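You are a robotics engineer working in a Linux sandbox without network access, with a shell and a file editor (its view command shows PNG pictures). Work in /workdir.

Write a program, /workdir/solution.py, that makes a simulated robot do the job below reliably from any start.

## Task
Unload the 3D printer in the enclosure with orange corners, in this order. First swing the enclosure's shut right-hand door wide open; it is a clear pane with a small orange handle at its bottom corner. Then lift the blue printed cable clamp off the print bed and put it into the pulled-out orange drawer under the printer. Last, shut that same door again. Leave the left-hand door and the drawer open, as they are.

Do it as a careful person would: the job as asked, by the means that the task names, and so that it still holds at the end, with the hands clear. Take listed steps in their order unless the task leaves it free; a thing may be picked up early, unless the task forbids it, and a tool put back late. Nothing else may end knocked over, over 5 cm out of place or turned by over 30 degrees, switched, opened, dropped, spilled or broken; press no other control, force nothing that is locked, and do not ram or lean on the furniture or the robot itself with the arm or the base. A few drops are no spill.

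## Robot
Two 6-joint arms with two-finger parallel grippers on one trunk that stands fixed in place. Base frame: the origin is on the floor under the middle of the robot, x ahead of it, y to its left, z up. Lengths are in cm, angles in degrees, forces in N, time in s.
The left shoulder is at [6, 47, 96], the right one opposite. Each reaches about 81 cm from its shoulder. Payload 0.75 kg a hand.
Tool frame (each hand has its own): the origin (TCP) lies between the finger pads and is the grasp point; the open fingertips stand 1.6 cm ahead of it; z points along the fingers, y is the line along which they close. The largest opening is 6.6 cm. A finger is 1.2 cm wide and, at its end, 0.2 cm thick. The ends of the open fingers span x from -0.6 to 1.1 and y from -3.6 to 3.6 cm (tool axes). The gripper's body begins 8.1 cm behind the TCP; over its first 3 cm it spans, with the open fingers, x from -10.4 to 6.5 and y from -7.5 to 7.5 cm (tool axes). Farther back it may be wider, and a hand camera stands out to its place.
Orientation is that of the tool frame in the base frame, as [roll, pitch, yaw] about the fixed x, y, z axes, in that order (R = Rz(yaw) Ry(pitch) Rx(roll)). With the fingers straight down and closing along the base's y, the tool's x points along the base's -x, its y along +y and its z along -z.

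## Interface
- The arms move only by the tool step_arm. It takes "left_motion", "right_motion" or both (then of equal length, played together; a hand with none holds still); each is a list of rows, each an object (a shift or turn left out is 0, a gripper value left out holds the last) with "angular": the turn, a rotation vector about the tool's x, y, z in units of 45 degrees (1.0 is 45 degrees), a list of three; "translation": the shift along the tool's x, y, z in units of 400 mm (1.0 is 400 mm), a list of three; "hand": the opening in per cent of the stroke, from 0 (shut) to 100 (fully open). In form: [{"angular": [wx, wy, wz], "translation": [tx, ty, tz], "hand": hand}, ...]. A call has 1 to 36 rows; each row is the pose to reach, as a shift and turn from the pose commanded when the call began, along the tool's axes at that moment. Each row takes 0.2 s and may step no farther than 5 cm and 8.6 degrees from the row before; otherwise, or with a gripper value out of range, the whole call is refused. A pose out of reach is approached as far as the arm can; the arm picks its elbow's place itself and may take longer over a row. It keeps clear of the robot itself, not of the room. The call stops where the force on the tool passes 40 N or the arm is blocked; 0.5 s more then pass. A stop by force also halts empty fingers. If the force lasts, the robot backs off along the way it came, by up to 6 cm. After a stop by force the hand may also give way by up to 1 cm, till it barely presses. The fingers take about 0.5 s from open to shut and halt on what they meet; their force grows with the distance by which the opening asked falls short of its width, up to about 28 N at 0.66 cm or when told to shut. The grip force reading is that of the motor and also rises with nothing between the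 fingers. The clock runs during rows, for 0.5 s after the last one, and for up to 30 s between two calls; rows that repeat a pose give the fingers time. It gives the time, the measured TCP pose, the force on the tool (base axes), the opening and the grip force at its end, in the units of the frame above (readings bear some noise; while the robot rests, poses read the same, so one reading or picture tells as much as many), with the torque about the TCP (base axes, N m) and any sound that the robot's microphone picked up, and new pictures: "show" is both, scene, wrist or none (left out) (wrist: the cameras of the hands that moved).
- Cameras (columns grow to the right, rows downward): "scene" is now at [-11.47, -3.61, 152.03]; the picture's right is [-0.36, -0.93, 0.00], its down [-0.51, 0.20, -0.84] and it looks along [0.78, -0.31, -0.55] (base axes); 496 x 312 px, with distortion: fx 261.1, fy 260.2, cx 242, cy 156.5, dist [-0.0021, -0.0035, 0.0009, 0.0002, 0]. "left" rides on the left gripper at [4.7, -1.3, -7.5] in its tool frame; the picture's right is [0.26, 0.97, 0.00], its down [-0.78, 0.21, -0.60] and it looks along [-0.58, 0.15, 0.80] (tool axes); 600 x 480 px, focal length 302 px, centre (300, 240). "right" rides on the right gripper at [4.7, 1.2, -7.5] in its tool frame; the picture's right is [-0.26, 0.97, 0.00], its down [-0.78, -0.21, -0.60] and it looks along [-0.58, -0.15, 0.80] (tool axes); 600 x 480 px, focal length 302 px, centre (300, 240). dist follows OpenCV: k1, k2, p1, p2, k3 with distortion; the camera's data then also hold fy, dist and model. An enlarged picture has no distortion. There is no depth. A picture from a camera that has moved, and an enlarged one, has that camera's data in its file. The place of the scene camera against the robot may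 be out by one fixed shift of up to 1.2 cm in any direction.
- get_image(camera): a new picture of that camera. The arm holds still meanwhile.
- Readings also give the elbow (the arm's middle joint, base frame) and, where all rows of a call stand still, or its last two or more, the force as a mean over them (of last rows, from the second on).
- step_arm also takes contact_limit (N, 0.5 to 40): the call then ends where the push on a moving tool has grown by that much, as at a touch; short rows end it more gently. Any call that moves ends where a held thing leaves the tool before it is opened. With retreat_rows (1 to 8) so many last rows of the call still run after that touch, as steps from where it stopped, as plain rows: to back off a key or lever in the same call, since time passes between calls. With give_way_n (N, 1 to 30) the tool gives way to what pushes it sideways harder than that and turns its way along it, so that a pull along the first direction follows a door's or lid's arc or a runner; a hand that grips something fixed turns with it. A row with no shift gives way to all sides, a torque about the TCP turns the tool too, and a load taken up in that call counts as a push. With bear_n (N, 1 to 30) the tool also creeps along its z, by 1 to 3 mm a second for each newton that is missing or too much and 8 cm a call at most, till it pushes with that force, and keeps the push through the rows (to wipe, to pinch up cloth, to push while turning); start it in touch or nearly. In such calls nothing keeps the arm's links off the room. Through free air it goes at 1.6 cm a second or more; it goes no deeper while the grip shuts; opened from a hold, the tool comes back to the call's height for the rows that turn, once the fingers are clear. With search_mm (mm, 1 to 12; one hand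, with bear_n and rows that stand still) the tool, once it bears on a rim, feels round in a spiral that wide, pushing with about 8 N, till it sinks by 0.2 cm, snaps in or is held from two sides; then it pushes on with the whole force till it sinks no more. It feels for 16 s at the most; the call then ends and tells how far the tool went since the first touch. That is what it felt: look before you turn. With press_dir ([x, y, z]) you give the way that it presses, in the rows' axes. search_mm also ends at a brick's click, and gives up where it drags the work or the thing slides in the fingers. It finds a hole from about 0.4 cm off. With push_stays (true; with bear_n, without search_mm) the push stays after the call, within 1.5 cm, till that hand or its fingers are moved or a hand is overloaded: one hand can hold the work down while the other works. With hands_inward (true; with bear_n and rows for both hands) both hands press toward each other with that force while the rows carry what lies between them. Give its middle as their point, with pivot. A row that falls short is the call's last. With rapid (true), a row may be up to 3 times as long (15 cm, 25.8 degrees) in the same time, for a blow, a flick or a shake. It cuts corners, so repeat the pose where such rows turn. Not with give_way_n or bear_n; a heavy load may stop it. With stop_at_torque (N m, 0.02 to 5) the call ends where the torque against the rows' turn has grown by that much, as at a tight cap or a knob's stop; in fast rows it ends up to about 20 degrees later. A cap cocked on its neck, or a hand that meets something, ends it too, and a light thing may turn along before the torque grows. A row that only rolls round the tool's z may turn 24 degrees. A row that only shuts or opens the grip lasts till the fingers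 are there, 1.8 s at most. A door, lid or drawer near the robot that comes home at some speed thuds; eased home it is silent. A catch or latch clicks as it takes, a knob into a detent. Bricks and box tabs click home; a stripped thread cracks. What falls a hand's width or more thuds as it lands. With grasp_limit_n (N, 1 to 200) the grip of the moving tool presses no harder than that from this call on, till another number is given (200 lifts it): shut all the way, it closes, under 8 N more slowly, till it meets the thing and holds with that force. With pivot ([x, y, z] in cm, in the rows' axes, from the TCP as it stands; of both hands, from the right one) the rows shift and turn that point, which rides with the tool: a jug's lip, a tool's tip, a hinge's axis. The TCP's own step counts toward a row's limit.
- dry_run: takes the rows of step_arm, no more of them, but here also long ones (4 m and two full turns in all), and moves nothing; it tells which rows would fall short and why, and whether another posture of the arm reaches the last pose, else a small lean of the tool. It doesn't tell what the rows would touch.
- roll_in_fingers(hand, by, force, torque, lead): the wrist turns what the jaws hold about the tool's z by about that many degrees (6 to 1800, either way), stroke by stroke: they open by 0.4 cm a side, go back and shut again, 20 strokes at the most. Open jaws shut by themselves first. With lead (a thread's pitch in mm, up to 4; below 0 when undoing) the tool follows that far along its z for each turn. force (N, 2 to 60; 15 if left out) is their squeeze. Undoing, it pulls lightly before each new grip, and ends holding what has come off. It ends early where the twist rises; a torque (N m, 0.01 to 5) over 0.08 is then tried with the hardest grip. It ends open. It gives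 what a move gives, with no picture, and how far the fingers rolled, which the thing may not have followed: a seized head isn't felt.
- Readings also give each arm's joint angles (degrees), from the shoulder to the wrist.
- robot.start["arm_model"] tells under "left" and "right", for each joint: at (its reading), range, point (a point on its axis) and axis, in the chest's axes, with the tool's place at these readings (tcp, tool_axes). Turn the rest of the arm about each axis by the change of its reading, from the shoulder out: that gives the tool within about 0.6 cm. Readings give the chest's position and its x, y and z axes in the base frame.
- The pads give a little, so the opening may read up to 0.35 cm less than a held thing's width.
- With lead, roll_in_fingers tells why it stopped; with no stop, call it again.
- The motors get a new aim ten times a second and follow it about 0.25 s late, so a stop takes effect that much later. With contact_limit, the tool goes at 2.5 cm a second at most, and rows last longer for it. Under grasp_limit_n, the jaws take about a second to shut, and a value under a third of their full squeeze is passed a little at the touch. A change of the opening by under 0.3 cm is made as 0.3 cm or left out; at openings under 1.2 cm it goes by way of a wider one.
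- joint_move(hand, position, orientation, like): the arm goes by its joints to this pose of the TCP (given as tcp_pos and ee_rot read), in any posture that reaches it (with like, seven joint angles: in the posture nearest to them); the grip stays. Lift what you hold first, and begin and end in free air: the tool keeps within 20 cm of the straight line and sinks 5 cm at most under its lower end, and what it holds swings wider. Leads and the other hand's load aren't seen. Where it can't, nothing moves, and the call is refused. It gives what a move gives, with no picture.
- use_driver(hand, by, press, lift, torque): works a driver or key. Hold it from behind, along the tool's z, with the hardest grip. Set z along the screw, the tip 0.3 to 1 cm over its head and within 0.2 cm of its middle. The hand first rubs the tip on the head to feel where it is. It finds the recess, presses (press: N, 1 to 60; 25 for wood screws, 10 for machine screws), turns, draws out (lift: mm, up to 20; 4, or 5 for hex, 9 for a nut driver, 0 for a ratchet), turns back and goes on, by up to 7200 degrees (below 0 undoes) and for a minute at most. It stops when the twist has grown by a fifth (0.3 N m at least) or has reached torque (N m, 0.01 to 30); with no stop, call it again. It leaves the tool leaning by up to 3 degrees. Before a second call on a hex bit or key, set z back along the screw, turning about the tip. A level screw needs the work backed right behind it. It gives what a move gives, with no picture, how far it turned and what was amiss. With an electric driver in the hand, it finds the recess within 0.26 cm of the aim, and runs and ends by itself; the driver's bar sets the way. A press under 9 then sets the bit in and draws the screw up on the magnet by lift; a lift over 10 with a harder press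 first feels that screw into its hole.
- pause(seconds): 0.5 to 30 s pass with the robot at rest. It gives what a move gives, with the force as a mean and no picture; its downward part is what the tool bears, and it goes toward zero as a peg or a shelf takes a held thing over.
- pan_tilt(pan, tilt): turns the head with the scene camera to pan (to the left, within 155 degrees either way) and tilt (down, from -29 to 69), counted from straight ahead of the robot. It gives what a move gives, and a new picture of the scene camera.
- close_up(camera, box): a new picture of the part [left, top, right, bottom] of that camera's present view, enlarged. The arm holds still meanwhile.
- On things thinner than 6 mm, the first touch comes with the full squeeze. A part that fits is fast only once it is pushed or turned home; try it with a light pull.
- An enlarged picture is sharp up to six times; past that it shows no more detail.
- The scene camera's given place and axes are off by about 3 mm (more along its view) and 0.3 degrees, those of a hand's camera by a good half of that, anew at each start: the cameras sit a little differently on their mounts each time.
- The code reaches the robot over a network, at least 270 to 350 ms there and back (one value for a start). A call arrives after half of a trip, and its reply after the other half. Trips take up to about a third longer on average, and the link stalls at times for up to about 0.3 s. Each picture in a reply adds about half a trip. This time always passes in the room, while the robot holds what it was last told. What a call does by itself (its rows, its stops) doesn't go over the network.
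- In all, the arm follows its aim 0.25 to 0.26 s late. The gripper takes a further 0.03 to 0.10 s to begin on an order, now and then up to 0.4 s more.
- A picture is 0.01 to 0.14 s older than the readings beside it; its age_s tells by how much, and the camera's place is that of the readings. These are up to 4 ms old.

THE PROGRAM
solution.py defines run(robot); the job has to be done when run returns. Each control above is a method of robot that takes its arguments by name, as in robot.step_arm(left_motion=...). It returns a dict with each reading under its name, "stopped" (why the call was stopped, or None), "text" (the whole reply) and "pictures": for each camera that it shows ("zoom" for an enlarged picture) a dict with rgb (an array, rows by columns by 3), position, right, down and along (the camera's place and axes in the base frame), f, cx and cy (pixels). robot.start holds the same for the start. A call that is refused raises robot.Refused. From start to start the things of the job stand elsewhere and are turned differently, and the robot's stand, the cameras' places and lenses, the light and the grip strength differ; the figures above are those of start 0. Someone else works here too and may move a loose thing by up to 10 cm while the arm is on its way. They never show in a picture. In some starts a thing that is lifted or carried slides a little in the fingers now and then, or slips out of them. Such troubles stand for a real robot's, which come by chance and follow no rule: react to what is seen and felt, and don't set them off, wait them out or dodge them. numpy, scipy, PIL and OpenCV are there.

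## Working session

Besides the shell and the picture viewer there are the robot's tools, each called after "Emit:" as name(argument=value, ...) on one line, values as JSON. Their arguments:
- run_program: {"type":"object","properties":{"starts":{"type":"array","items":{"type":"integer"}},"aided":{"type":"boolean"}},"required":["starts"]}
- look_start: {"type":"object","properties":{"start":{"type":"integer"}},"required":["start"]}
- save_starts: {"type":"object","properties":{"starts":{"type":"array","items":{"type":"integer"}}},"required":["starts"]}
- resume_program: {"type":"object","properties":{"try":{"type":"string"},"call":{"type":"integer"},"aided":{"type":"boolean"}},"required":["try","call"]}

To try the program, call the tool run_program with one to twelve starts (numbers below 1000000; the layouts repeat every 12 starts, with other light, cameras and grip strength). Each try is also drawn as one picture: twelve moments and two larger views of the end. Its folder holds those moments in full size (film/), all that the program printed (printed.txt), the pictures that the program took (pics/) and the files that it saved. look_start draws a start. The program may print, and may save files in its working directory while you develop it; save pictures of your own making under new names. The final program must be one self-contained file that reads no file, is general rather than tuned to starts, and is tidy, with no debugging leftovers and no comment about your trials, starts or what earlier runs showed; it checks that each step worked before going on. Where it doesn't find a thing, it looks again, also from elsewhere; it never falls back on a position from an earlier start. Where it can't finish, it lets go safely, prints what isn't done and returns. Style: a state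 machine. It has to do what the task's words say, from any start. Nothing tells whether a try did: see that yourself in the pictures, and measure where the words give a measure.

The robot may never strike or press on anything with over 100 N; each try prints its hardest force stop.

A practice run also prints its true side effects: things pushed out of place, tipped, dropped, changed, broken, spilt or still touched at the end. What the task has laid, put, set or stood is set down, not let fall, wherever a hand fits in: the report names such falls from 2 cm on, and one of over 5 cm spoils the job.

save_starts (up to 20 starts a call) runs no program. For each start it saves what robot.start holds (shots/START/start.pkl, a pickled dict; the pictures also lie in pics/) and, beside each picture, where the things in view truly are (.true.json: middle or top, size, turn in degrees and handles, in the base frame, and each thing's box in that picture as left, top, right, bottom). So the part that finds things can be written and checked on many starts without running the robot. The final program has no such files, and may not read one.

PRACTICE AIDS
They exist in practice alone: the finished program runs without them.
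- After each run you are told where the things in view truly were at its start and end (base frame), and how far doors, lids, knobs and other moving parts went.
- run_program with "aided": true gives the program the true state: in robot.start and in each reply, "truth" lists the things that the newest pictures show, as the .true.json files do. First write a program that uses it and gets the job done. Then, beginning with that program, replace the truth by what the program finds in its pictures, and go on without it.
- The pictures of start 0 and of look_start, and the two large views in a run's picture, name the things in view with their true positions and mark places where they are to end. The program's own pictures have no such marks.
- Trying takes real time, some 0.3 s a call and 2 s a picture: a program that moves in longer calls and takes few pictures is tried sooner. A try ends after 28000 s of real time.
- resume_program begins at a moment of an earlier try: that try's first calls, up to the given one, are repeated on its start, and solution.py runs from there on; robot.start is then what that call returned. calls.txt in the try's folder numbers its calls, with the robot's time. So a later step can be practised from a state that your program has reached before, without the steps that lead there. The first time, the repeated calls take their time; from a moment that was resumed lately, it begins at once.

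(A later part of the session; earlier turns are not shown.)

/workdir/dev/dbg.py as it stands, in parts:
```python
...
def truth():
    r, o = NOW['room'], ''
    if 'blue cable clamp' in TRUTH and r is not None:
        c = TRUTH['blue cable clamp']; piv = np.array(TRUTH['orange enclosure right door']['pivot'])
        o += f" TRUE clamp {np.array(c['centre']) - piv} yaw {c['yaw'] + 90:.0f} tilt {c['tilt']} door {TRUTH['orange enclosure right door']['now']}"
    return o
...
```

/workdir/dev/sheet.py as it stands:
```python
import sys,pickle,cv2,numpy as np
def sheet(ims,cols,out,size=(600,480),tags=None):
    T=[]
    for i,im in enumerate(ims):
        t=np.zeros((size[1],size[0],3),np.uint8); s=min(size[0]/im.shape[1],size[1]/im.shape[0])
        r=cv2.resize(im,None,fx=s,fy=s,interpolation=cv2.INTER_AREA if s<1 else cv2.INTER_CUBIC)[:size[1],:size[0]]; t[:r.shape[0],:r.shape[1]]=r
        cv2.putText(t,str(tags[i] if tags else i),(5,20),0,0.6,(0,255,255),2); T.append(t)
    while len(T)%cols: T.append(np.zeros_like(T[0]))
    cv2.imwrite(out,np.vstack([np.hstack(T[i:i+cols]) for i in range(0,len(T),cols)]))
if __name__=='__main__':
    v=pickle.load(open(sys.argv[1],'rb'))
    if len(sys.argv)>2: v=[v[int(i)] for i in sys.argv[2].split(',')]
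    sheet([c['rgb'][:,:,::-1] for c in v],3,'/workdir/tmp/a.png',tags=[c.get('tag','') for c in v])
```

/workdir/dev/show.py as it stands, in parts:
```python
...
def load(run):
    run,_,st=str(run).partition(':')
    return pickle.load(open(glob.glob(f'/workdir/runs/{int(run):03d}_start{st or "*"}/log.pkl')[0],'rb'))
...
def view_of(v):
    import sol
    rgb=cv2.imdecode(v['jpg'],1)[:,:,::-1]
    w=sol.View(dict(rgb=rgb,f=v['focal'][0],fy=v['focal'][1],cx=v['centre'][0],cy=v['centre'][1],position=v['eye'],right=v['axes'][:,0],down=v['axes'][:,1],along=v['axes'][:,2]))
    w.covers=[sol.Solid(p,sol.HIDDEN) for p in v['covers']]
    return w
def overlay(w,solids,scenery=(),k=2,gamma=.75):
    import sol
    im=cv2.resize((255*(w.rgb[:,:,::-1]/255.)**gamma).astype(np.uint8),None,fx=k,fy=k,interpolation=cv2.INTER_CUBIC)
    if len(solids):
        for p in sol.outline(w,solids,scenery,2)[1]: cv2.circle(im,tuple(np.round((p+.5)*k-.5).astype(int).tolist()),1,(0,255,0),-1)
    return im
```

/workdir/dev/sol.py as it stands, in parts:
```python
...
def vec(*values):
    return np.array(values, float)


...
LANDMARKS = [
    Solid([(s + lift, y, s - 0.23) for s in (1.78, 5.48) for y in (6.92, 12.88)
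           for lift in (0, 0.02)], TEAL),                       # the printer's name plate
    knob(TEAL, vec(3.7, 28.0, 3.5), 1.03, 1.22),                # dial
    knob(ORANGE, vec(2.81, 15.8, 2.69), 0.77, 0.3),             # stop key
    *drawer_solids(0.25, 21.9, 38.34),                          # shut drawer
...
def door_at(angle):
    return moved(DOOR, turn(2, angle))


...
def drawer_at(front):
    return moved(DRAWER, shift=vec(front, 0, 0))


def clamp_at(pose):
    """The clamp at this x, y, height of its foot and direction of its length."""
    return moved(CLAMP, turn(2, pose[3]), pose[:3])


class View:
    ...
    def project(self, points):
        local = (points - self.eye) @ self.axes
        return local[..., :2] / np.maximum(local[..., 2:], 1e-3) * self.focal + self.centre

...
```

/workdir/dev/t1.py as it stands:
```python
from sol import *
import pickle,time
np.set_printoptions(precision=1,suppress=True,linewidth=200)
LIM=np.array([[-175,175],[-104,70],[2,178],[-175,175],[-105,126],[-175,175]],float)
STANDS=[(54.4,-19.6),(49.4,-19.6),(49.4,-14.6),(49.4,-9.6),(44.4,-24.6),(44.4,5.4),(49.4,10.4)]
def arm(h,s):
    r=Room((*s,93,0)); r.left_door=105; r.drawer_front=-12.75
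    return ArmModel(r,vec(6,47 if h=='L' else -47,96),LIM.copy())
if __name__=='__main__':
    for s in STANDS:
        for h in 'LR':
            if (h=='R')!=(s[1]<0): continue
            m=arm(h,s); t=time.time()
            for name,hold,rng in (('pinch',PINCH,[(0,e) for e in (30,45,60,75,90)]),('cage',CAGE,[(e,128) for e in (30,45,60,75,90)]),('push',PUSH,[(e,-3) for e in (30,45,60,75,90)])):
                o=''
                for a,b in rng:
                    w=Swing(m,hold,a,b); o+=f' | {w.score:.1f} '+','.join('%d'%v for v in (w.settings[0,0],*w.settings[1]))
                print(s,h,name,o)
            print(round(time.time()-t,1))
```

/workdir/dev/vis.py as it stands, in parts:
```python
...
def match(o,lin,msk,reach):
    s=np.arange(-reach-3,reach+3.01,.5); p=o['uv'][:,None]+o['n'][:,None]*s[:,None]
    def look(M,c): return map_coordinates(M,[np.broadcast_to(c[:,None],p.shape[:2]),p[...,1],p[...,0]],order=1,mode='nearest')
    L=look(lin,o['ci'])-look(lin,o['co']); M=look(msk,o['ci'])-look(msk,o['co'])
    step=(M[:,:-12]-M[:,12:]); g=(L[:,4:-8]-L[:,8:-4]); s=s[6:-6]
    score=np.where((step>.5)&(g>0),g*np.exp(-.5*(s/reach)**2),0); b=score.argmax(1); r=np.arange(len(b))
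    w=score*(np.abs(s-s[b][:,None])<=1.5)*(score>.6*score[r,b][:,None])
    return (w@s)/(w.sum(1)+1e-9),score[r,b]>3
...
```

View /workdir/tmp/a.png

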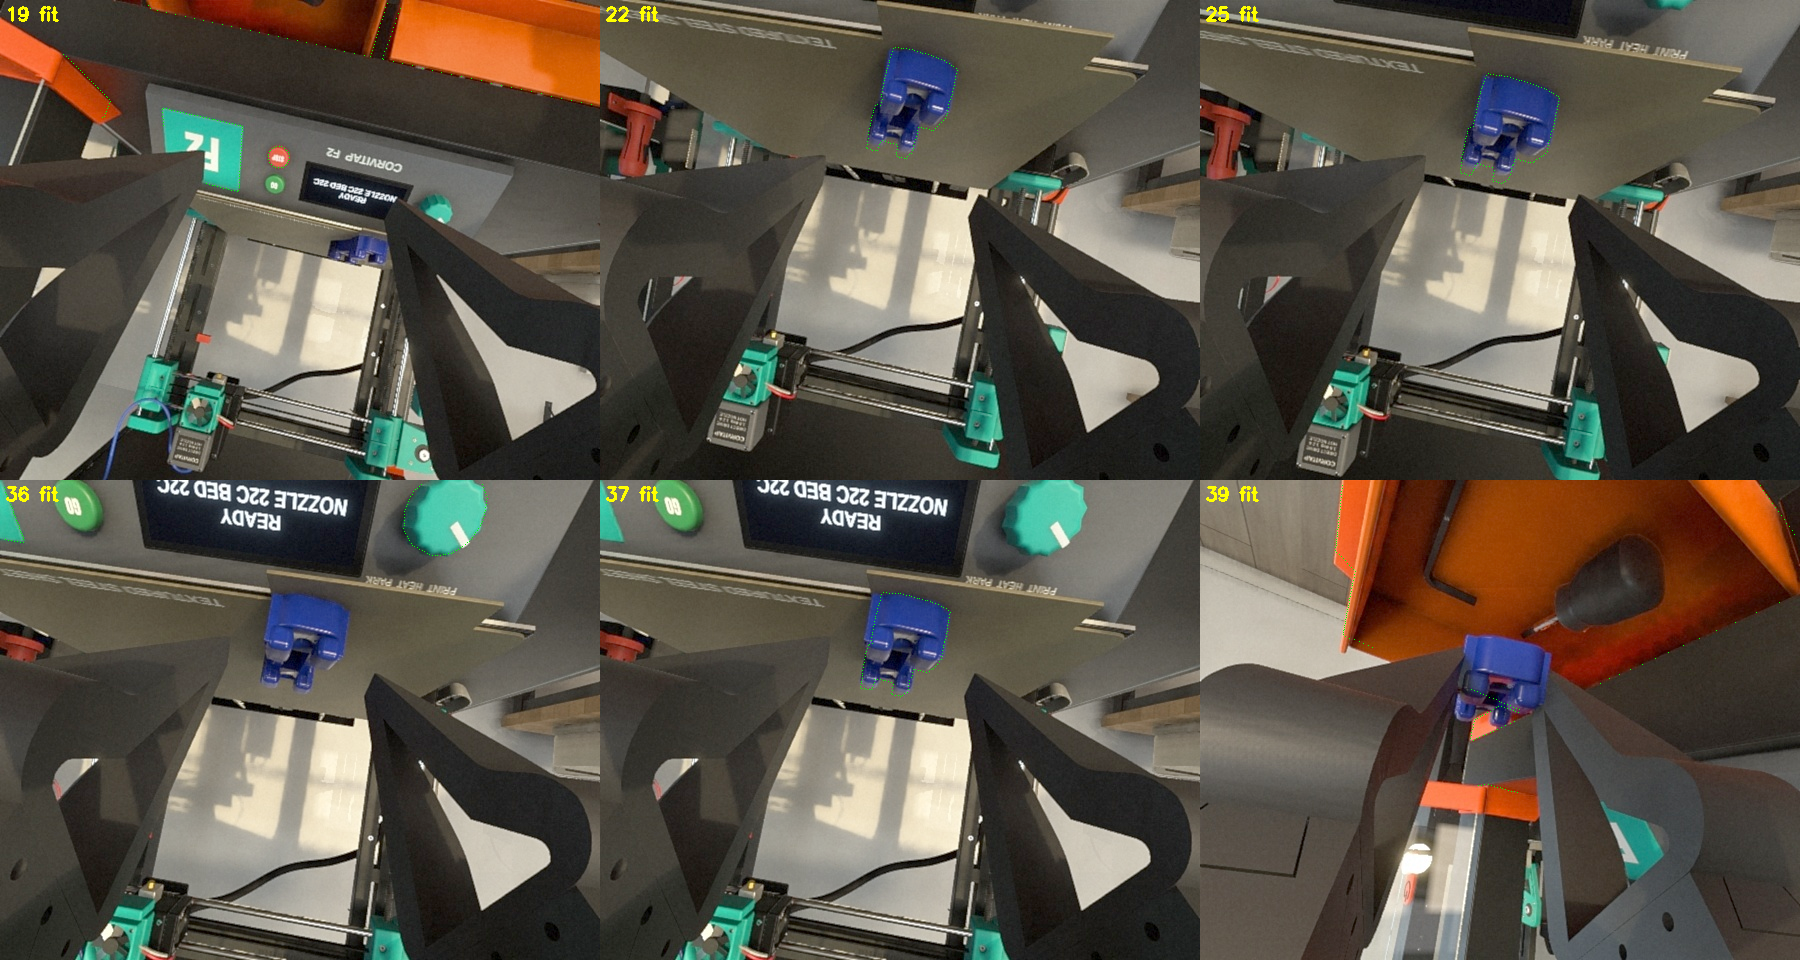

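```bash
cd /workdir/dev; for s in 4 5 7; do grep -B3 "calib" ../runs/017_start$s/log.txt | tail -4 | cut -c1-150; done; cat > t13.py <<'E'
from t1 import *
from show import load,view_of,overlay
from sheet import sheet
import sys
ims=[]
for a in sys.argv[1:]:
    run,i=a.split('/'); w=view_of(load(run)['views'][int(i)])
    ims.append(overlay(w,LANDMARKS+drawer_at(-12.75),door_at(127),k=2)[:640])
sheet(ims,1,'/workdir/tmp/a.png',size=(1200,640))
E
```

```text
  153   l p=[-7.37 13.8  -0.79] miss=[-0.2  -0.14  0.5 ] e=111 up=0 trim=[ 0.07 -0.02 -0.12] F=[13. -9.  0.] w=2.4 
  153   fit 25 [ 0.22  0.16  0.01  0.19 -0.41  0.44] 88 0.67
  153   fit 26 [-0.21  0.19 -0.09 -0.04 -2.73  0.2 ] 95 0.74
  153   calib site [43.68  5.02 92.29  0.16] off [-0.04  0.93  0.18 -2.7   0.45  1.7 ] mount [ 0.14  0.2   0.09  0.09 -0.19 -0.15] chi 48.7
  138   l p=[-6.66 14.48  0.41] miss=[ 0.19  0.26 -0.61] e=58 up=1 trim=[-0.09 -0.18  1.02] F=[-14.  17.  -3.] w=2.45 
  138   fit 24 [ 0.39  0.17 -0.01  0.14 -0.66  0.33] 72 0.66
  138   fit 25 [-0.06 -0.2  -0.26  0.14 -3.79  0.31] 84 0.76
  138   calib site [ 49.07 -19.07  92.38   0.76] off [ 0.36  0.39  0.53 -1.34  0.56 -3.39] mount [-0.07  0.13 -0.17 -0.09 -0.34 -0.27] chi 52.5
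  174   l p=[-7.04 13.19  1.13] miss=[-0.16  0.02  0.19] e=65 up=1 trim=[ 0.17  0.   -0.23] F=[ 1. -1.  4.] w=2.67 
  174   fit 25 [ 0.02 -0.17  0.26 -1.11 -0.84 -0.55] 86 0.61
  174   fit 26 [-0.26 -0.05 -0.01 -1.78 -3.12 -0.82] 96 0.7
  174   calib site [49.25 -9.15 92.24  0.9 ] off [-0.46  0.7   0.17  1.24  0.66 -3.39] mount [-0.03  0.19 -0.36  0.2  -0.35 -0.29] chi 50.2
```

```bash
cd /workdir/dev; python t13.py 17:5/24 17:5/25
```

```text
(no output)
```

View /workdir/tmp/a.png

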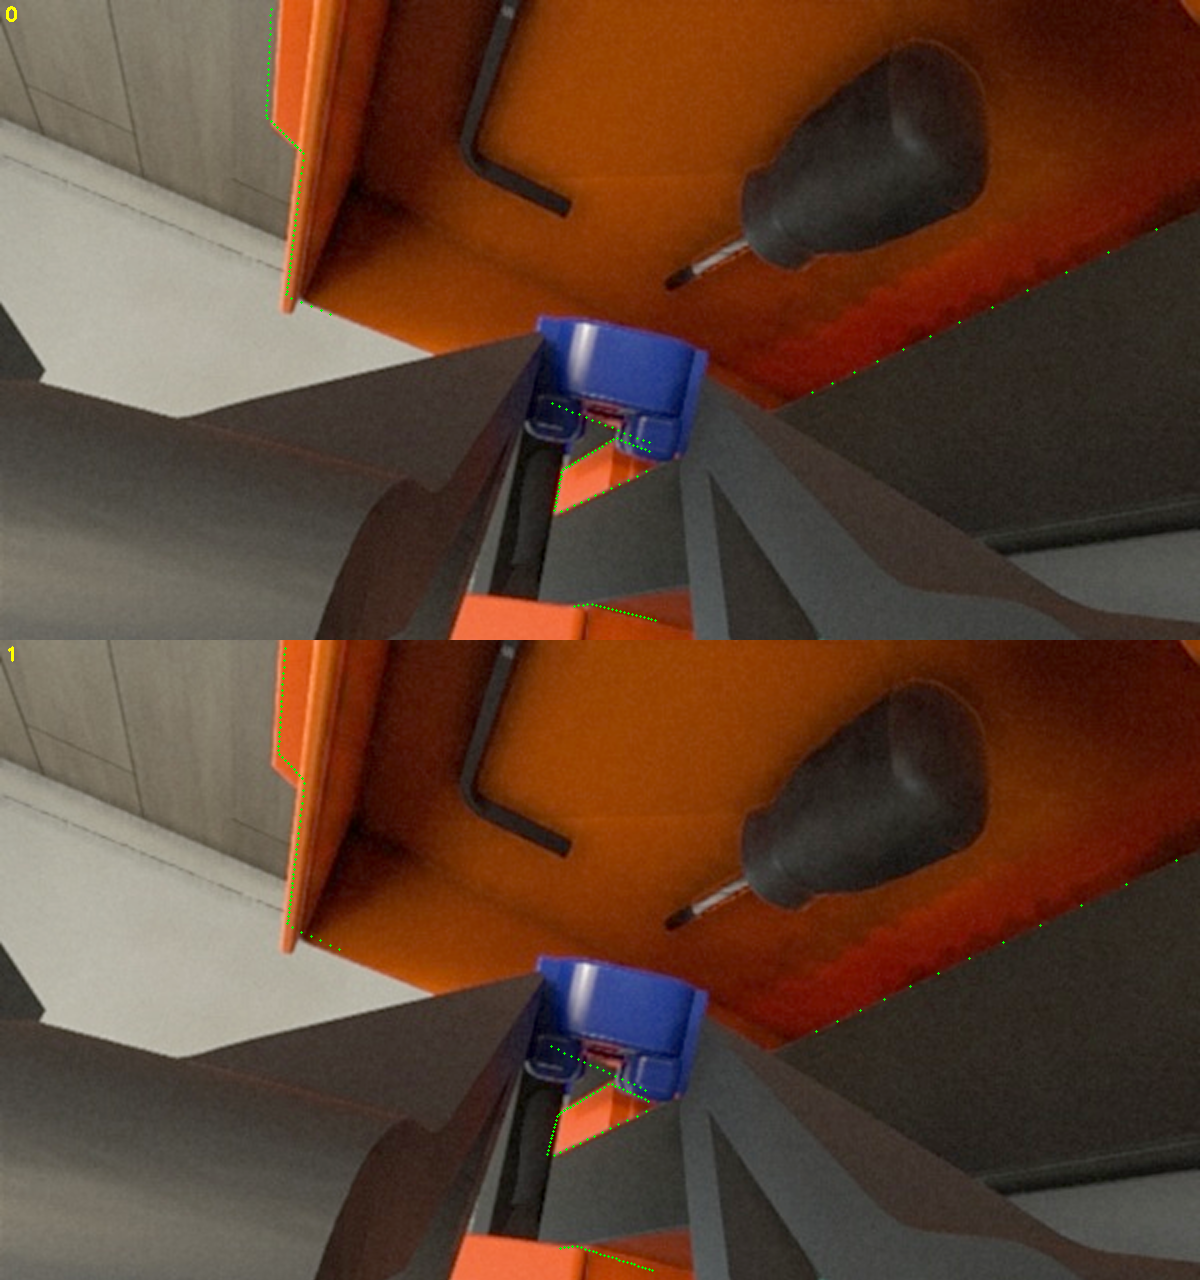

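```bash
cd /workdir/runs; for s in 4 5 6 7 8; do echo "## $s"; grep -E "  clamp|grasp (left|right) score [-0-9]+\.|place|grip 0 |T-?[0-9]|STOP|SOUND|door [0-9.]+  TRUE" 017_start$s/log.txt | sed 's/ trim=\[[^]]*\]//; s/TRUE clamp//; s/ miss=\[[^]]*\]//' | cut -c1-170; done
```

```text
## 4
   10   door 0.0   [17.1 28.   7.5] yaw -64 tilt 0 door 0.0
   38   grip 0 -> 1.23
   39   l p=[-2.52 21.1   0.9 ] e=137 up=1 F=[11. -8. -0.] w=1.23 T-5.314013778388392
   40   l p=[-2.58 21.11  0.88] e=137 up=1 F=[ 15. -13.  -1.] w=1.22 T-7.526030063583916
   42   l p=[-2.6  21.12  0.88] e=137 up=1 F=[ 21. -14.   0.] w=1.21 T-9.737977237361658
   43   l p=[-2.77 21.12  0.88] e=138 up=1 F=[ 18. -16.   0.] w=1.21 T-11.95059715905177
   44   l p=[-3.32 21.09  0.89] e=139 up=1 F=[  5. -14.   1.] w=1.21 T-14.142762528921
   46   l p=[-3.82 21.05  0.89] e=139 up=1 F=[ 10. -14.   4.] w=1.2 T-16.33453046789015
   65   door 57.3   [17.1 28.   7.5] yaw -64 tilt 0 door 59.5
  118   door 128.3   [17.1 28.   7.5] yaw -64 tilt 0 door 128.5
  118   clamp [ 16.87  28.14   6.5  110.  ] -> [ 17.03  28.03   6.5  114.88] overlap 0.86 -> 0.93   [17.1 28.   7.5] yaw -64 tilt 0 door 128.5
  118   grasp left score 1.4 gap 1.9 skew 0 dip 72
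  118   place [ -6.22  12.    -9.9  -64.  ] score 3.9 gap 1.4 dip 72 tilt 0 cpu 2.9
  132   clamp [ 17.03  28.03   6.5  114.88] -> [ 17.21  28.14   6.57 115.25] overlap 0.75 -> 0.86   [17.1 28.   7.5] yaw -64 tilt 0 door 128.5
  139   clamp [ 17.21  28.14   6.57 115.25] -> [ 17.24  28.15   6.59 116.08] overlap 0.85 -> 0.86   [17.1 28.   7.5] yaw -64 tilt 0 door 128.5
  143   grip 0 -> 2.4
  169   clamp [ -5.97  11.75  -9.9  120.  ] -> [ -6.08  11.65  -9.9  117.47] overlap 0.66 -> 0.66   [-6.1 11.7 -9. ] yaw -63 tilt 0 door 128.5
  203   door 57.5   [-6.1 11.7 -9. ] yaw -63 tilt 0 door 59.5
  238   l p=[-1.84 19.28  4.47] e=134 up=1 F=[-13.   3.  -1.] w=0.0 T3.531790371435708
  240   l p=[-1.83 19.28  4.47] e=134 up=1 F=[-13.   6.  -4.] w=0.0 T6.180633150012489
  241   l p=[-1.71 19.26  4.5 ] e=134 up=1 F=[-15.   7.  -3.] w=0.0 T8.82947592858927
  242   l p=[-1.65 19.15  4.57] e=134 up=1 F=[-16.  11.  -4.] w=0.0 T11.47831870716605
  243   l p=[-1.55 18.94  4.76] e=134 up=1 F=[-16.  12.  -2.] w=0.0 T14.127161485742832
  245 SOUND ['heard: click'] {'heard': 'click'}
  245   l p=[-1.4  18.84  4.88] e=134 up=1 F=[-16.  10.  -7.] w=0.0 T16.776004264319614
  257   door 0.0   [-6.1 11.7 -9. ] yaw -63 tilt 0 door 0.0
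## 5
   11   door 0.0   [ 6.5 26.   7.5] yaw -37 tilt 0 door 0.0
   36   grip 0 -> 1.22
   37   r p=[-2.57 21.17  1.16] e=51 up=1 F=[11.  9. -4.] w=1.22 T-5.297685557153562
   39   r p=[-2.61 21.15  1.17] e=51 up=1 F=[18. 18. -2.] w=1.22 T-7.505054539300879
   40   r p=[-3.09 21.15  1.15] e=51 up=1 F=[ 8. 14.  1.] w=1.22 T-9.712423521448198
   41   r p=[-3.96 21.07  1.17] e=51 up=1 F=[ 7.  6. -1.] w=1.22 T-11.919792503595515
   64   door 58.1   [ 6.5 26.   7.5] yaw -37 tilt 0 door 59.9
  102   door 125.6   [ 6.5 26.   7.5] yaw -37 tilt 0 door 126.5
  102   clamp [  6.17  26.11   6.5  140.  ] -> [  6.48  25.97   6.5  141.71] overlap 0.84 -> 0.93   [ 6.5 26.   7.5] yaw -37 tilt 0 door 126.5
  102   grasp left score 0.3 gap 1.9 skew 32 dip 32
  102   grasp right score -1.1 gap 2.2 skew 48 dip 20
  102   place [ -6.37  12.75  -9.9  -72.  ] score 2.7 gap 1.1 dip 56 tilt 24 cpu 0.9
  120   clamp [  6.48  25.97   6.5  141.71] -> [  6.49  26.08   6.36 141.26] overlap 0.81 -> 0.87   [ 6.5 26.   7.5] yaw -37 tilt 0 door 126.5
  127   clamp [  6.49  26.08   6.36 141.26] -> [  6.42  26.12   6.43 140.86] overlap 0.90 -> 0.90   [ 6.5 26.   7.5] yaw -37 tilt 0 door 126.5
  131   grip 0 -> 2.45
  171   clamp [ -6.08  11.42  -9.9  110.  ] -> [ -6.36  11.42  -9.9  109.9 ] overlap 0.66 -> 0.67   [-6.3 11.4 -9. ] yaw -70 tilt 0 door 126.5
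  206   door 57.3   [-6.3 11.4 -9. ] yaw -70 tilt 0 door 59.1
  231   r p=[-2.11 19.37  4.37] e=73 up=1 F=[-20. -28.  -1.] w=0.0 T3.531790371435708
  232   r p=[-2.06 19.38  4.37] e=73 up=1 F=[-19. -20.  -2.] w=0.0 T6.180633150012489
  234   r p=[-1.83 19.42  4.4 ] e=73 up=1 F=[-20. -22.  -1.] w=0.0 T8.82947592858927
  235 SOUND ['heard: click'] {'heard': 'click'}
  235   r p=[-1.64 19.4   4.38] e=73 up=1 F=[-20. -17.  -3.] w=0.0 T11.47831870716605
  245   door 0.0   [-6.3 11.4 -9. ] yaw -70 tilt 0 door -0.0
## 6
   11   door 0.0   [10.6 17.8  7.5] yaw 24 tilt 0 door 0.0
   42   grip 0 -> 1.23
   43   r p=[-2.87 21.29  1.12] e=61 up=1 F=[ 9. 26. -2.] w=1.23 T-5.297685557153562
   44   r p=[-2.89 21.26  1.14] e=62 up=1 F=[13. 26. -1.] w=1.23 T-7.505054539300879
   46   r p=[-2.92 21.23  1.14] e=63 up=1 F=[17. 28. -2.] w=1.23 T-9.712423521448198
   47   r p=[-3.05 21.22  1.17] e=64 up=1 F=[21. 30. -2.] w=1.2 T-11.919792503595515
   48   r p=[-3.64 21.21  1.12] e=66 up=1 F=[ 6. 10.  1.] w=1.23 T-14.127161485742832
   50   r p=[-4.28 21.11  1.16] e=68 up=1 F=[12. 16.  2.] w=1.23 T-16.33453046789015
   70   door 57.9   [10.6 17.8  7.5] yaw 24 tilt 0 door 60.0
  109   door 126.2   [10.6 17.8  7.5] yaw 24 tilt 0 door 127.0
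  109   clamp [10.25 17.71  6.5  30.  ] -> [10.6  17.75  6.5  25.83] overlap 0.77 -> 0.87   [10.6 17.8  7.5] yaw 24 tilt 0 door 127.0
  109   grasp left score 0.3 gap 2.2 skew -24 dip 24
  109   grasp right score 1.2 gap 2.0 skew 0 dip 36
  109   place [-5.63 15.75 -9.9  64.  ] score 2.9 gap 1.4 dip 64 tilt 28 cpu 2.1
  127   clamp [10.6  17.75  6.5  25.83] -> [10.52 17.64  6.91 24.13] overlap 0.63 -> 0.69   [10.6 17.8  7.5] yaw 24 tilt 0 door 127.0
  130   clamp [10.52 17.64  6.91 24.13] -> [10.48 17.63  6.91 24.49] overlap 0.70 -> 0.70   [10.6 17.8  7.5] yaw 24 tilt 0 door 127.0
  134   grip 0 -> 2.4
  165   clamp [-5.06 15.9  -9.9  60.  ] -> [-5.41 15.81 -9.9  64.9 ] overlap 0.60 -> 0.59   [-5.3 15.9 -9. ] yaw 65 tilt 0 door 127.0
  198   door 54.8   [-5.3 15.9 -9. ] yaw 65 tilt 0 door 56.8
  224 SOUND ['heard: click'] {'heard': 'click'}
  224 STOP stopped in row 6 (right hand): the force on the tool passed its limit at 40 N (the readings are from after the stop); the commanded pose is now the measured on
  224   r p=[-2.43 19.16  4.5 ] e=55 up=1 F=[ 6. 11.  1.] w=0.0 T3.531790371435708
  236   door 0.0   [-5.3 15.9 -9. ] yaw 65 tilt 0 door -0.0
## 7
   24   door 0.0   [10.8 21.3  7.5] yaw 116 tilt 0 door 0.0
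   62   grip 0 -> 1.23
   63   r p=[-2.78 21.01  1.04] e=51 up=0 F=[ 1. -6.  0.] w=1.23 T-5.297685557153562
   64   r p=[-2.82 21.01  1.02] e=51 up=0 F=[ 6. -0. -0.] w=1.23 T-7.505054539300879
   66   r p=[-2.84 21.01  1.03] e=51 up=0 F=[12.  7.  1.] w=1.23 T-9.712423521448198
   67   r p=[-2.89 21.02  1.04] e=51 up=0 F=[19. 21.  0.] w=1.23 T-11.919792503595515
   68   r p=[-3.05 21.05  1.03] e=51 up=0 F=[17. 15. -1.] w=1.23 T-14.127161485742832
   70   r p=[-3.67 21.02  1.03] e=52 up=0 F=[10.  3.  1.] w=1.25 T-16.33453046789015
   71   r p=[-4.41 20.94  1.04] e=53 up=0 F=[ 8. -5.  2.] w=1.27 T-18.541899450037466
   90   door 57.7   [10.8 21.3  7.5] yaw 116 tilt 0 door 59.6
  136   door 125.6   [10.8 21.3  7.5] yaw 116 tilt 0 door 126.8
  136   clamp [ 10.58  21.33   6.5  120.  ] -> [ 10.85  21.29   6.5  116.44] overlap 0.84 -> 0.91   [10.8 21.3  7.5] yaw 116 tilt 0 door 126.8
  136   grasp left score 0.3 gap 1.9 skew 44 dip 48
  136   place [ -6.31  12.    -9.9  -64.  ] score 3.2 gap 1.5 dip 72 tilt 24 cpu 1.8
  159   clamp [ 10.85  21.29   6.5  116.44] -> [ 11.05  21.44   6.88 115.67] overlap 0.67 -> 0.90   [10.8 21.3  7.5] yaw 116 tilt 0 door 126.8
  164   clamp [ 11.05  21.44   6.88 115.67] -> [ 11.12  21.5    6.84 116.17] overlap 0.89 -> 0.90   [10.8 21.3  7.5] yaw 116 tilt 0 door 126.8
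  168   grip 0 -> 2.7
  204   clamp [ -5.58  10.9   -9.9  120.  ] -> [ -5.94  10.96  -9.9  116.14] overlap 0.62 -> 0.62   [-5.9 10.9 -9. ] yaw 117 tilt 0 door 126.8
  241   door 52.9   [-5.9 10.9 -9. ] yaw 117 tilt 0 door 55.1
  291   l p=[-1.82 19.4   4.5 ] e=100 up=1 F=[-11.   7.  -1.] w=0.0 T3.531790371435708
  292   l p=[-1.69 19.39  4.52] e=100 up=1 F=[-10.   4.  -2.] w=0.0 T6.180633150012489
  294 SOUND ['heard: click'] {'heard': 'click'}
  294   l p=[-1.34 19.42  4.5 ] e=100 up=1 F=[-11.   8.  -3.] w=0.0 T8.82947592858927
  310   door 0.0   [-5.9 10.9 -9. ] yaw 117 tilt 0 door -0.0
## 8
   10   door 0.0   [14.3 24.1  7.5] yaw 148 tilt 0 door 0.0
   52   grip 0 -> 1.25
   53   r p=[-2.72 20.76  1.11] e=69 up=0 F=[12.  7.  0.] w=1.25 T-5.297685557153562
   54   r p=[-3.52 20.69  1.09] e=69 up=0 F=[3. 3. 0.] w=1.25 T-7.505054539300879
   56   r p=[-4.33 20.6   1.08] e=69 up=0 F=[ 8. 15. -0.] w=1.22 T-9.712423521448198
   79   door 56.3   [14.3 24.1  7.5] yaw 148 tilt 0 door 60.2
  120   door 128.7   [14.3 24.1  7.5] yaw 148 tilt 0 door 129.5
  120   clamp [ 13.9   24.21   6.5  150.  ] -> [ 14.13  24.1    6.5  146.61] overlap 0.83 -> 0.91   [14.3 24.1  7.5] yaw 148 tilt 0 door 129.5
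  120   grasp right score -0.1 gap 2.0 skew 48 dip 40
  120   place [ -6.24  12.75  -9.9  -72.  ] score 3.0 gap 1.1 dip 56 tilt 16 cpu 2.4
  143   clamp [ 14.13  24.1    6.5  146.61] -> [ 14.43  24.31   6.78 147.02] overlap 0.64 -> 0.84   [14.3 24.1  7.5] yaw 148 tilt 0 door 129.5
  145   clamp [ 14.43  24.31   6.78 147.02] -> [ 14.47  24.31   6.8  147.02] overlap 0.84 -> 0.85   [14.3 24.1  7.5] yaw 148 tilt 0 door 129.5
  149   grip 0 -> 2.73
  185   clamp [ -6.1   12.49  -9.9  110.  ] -> [ -6.28  12.53  -9.9  107.63] overlap 0.68 -> 0.67   [-6.2 12.5 -9. ] yaw 108 tilt 0 door 129.5
  204 STOP stopped in row 6 (right hand): the held thing left the tool; the commanded pose is now the measured one
  210   door 122.6   [-6.2 12.5 -9. ] yaw 108 tilt 0 door 123.4
  219   door 122.6   [-6.2 12.5 -9. ] yaw 108 tilt 0 door 123.4
  253   door 55.9   [-6.2 12.5 -9. ] yaw 108 tilt 0 door 58.5
  286   r p=[-2.33 19.37  4.13] e=94 up=1 F=[-15. -16.   0.] w=0.0 T3.531790371435708
  287   r p=[-2.25 19.44  4.18] e=93 up=1 F=[-17. -21.  -0.] w=0.0 T6.180633150012489
  289   r p=[-2.12 19.44  4.22] e=93 up=1 F=[-17. -13.  -1.] w=0.0 T8.82947592858927
  290 SOUND ['heard: click'] {'heard': 'click'}
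  290   r p=[-1.88 19.43  4.22] e=93 up=1 F=[-17. -13.  -1.] w=0.0 T11.47831870716605
  299   door 0.0   [-6.2 12.5 -9. ] yaw 108 tilt 0 door -0.0
```

```bash
cd /workdir/dev; cat > c1.py <<'E'
from t1 import *
from show import load,view_of,overlay
from sheet import sheet
import re,glob
def clamp_views(runs):
    out=[]
    for run in runs:
        L=load(run); lines=L['lines']
        for k,l in enumerate(lines):
            m=re.match(r'\s*\d+\s+clamp \[(.*?)\] -> \[(.*?)\] overlap',l)
            if m:
                i=int(lines[k-1].split()[2]); v=L['views'][i]
                if len(v['covers']): out.append((run,i,view_of(v),np.array(m.group(1).split(),float),np.array(m.group(2).split(),float)))
    return out
if __name__=='__main__':
    V=clamp_views(['17:0','17:4','17:5','17:6','17:7','17:8']); ims=[]
    for run,i,w,p0,p1 in V[1::2]+V[:2:2]:
        im=overlay(w,clamp_at(p0),k=4); c=(w.project(p0[:3]+vec(0,0,.9))*4).astype(int)
        im=cv2.copyMakeBorder(im,300,300,300,300,cv2.BORDER_CONSTANT); ims.append(im[c[1]+20:c[1]+580,c[0]-20:c[0]+620])
    sheet(ims,4,'/workdir/tmp/a.png',size=(448,392))
E
python c1.py
```

```text
(no output)
```

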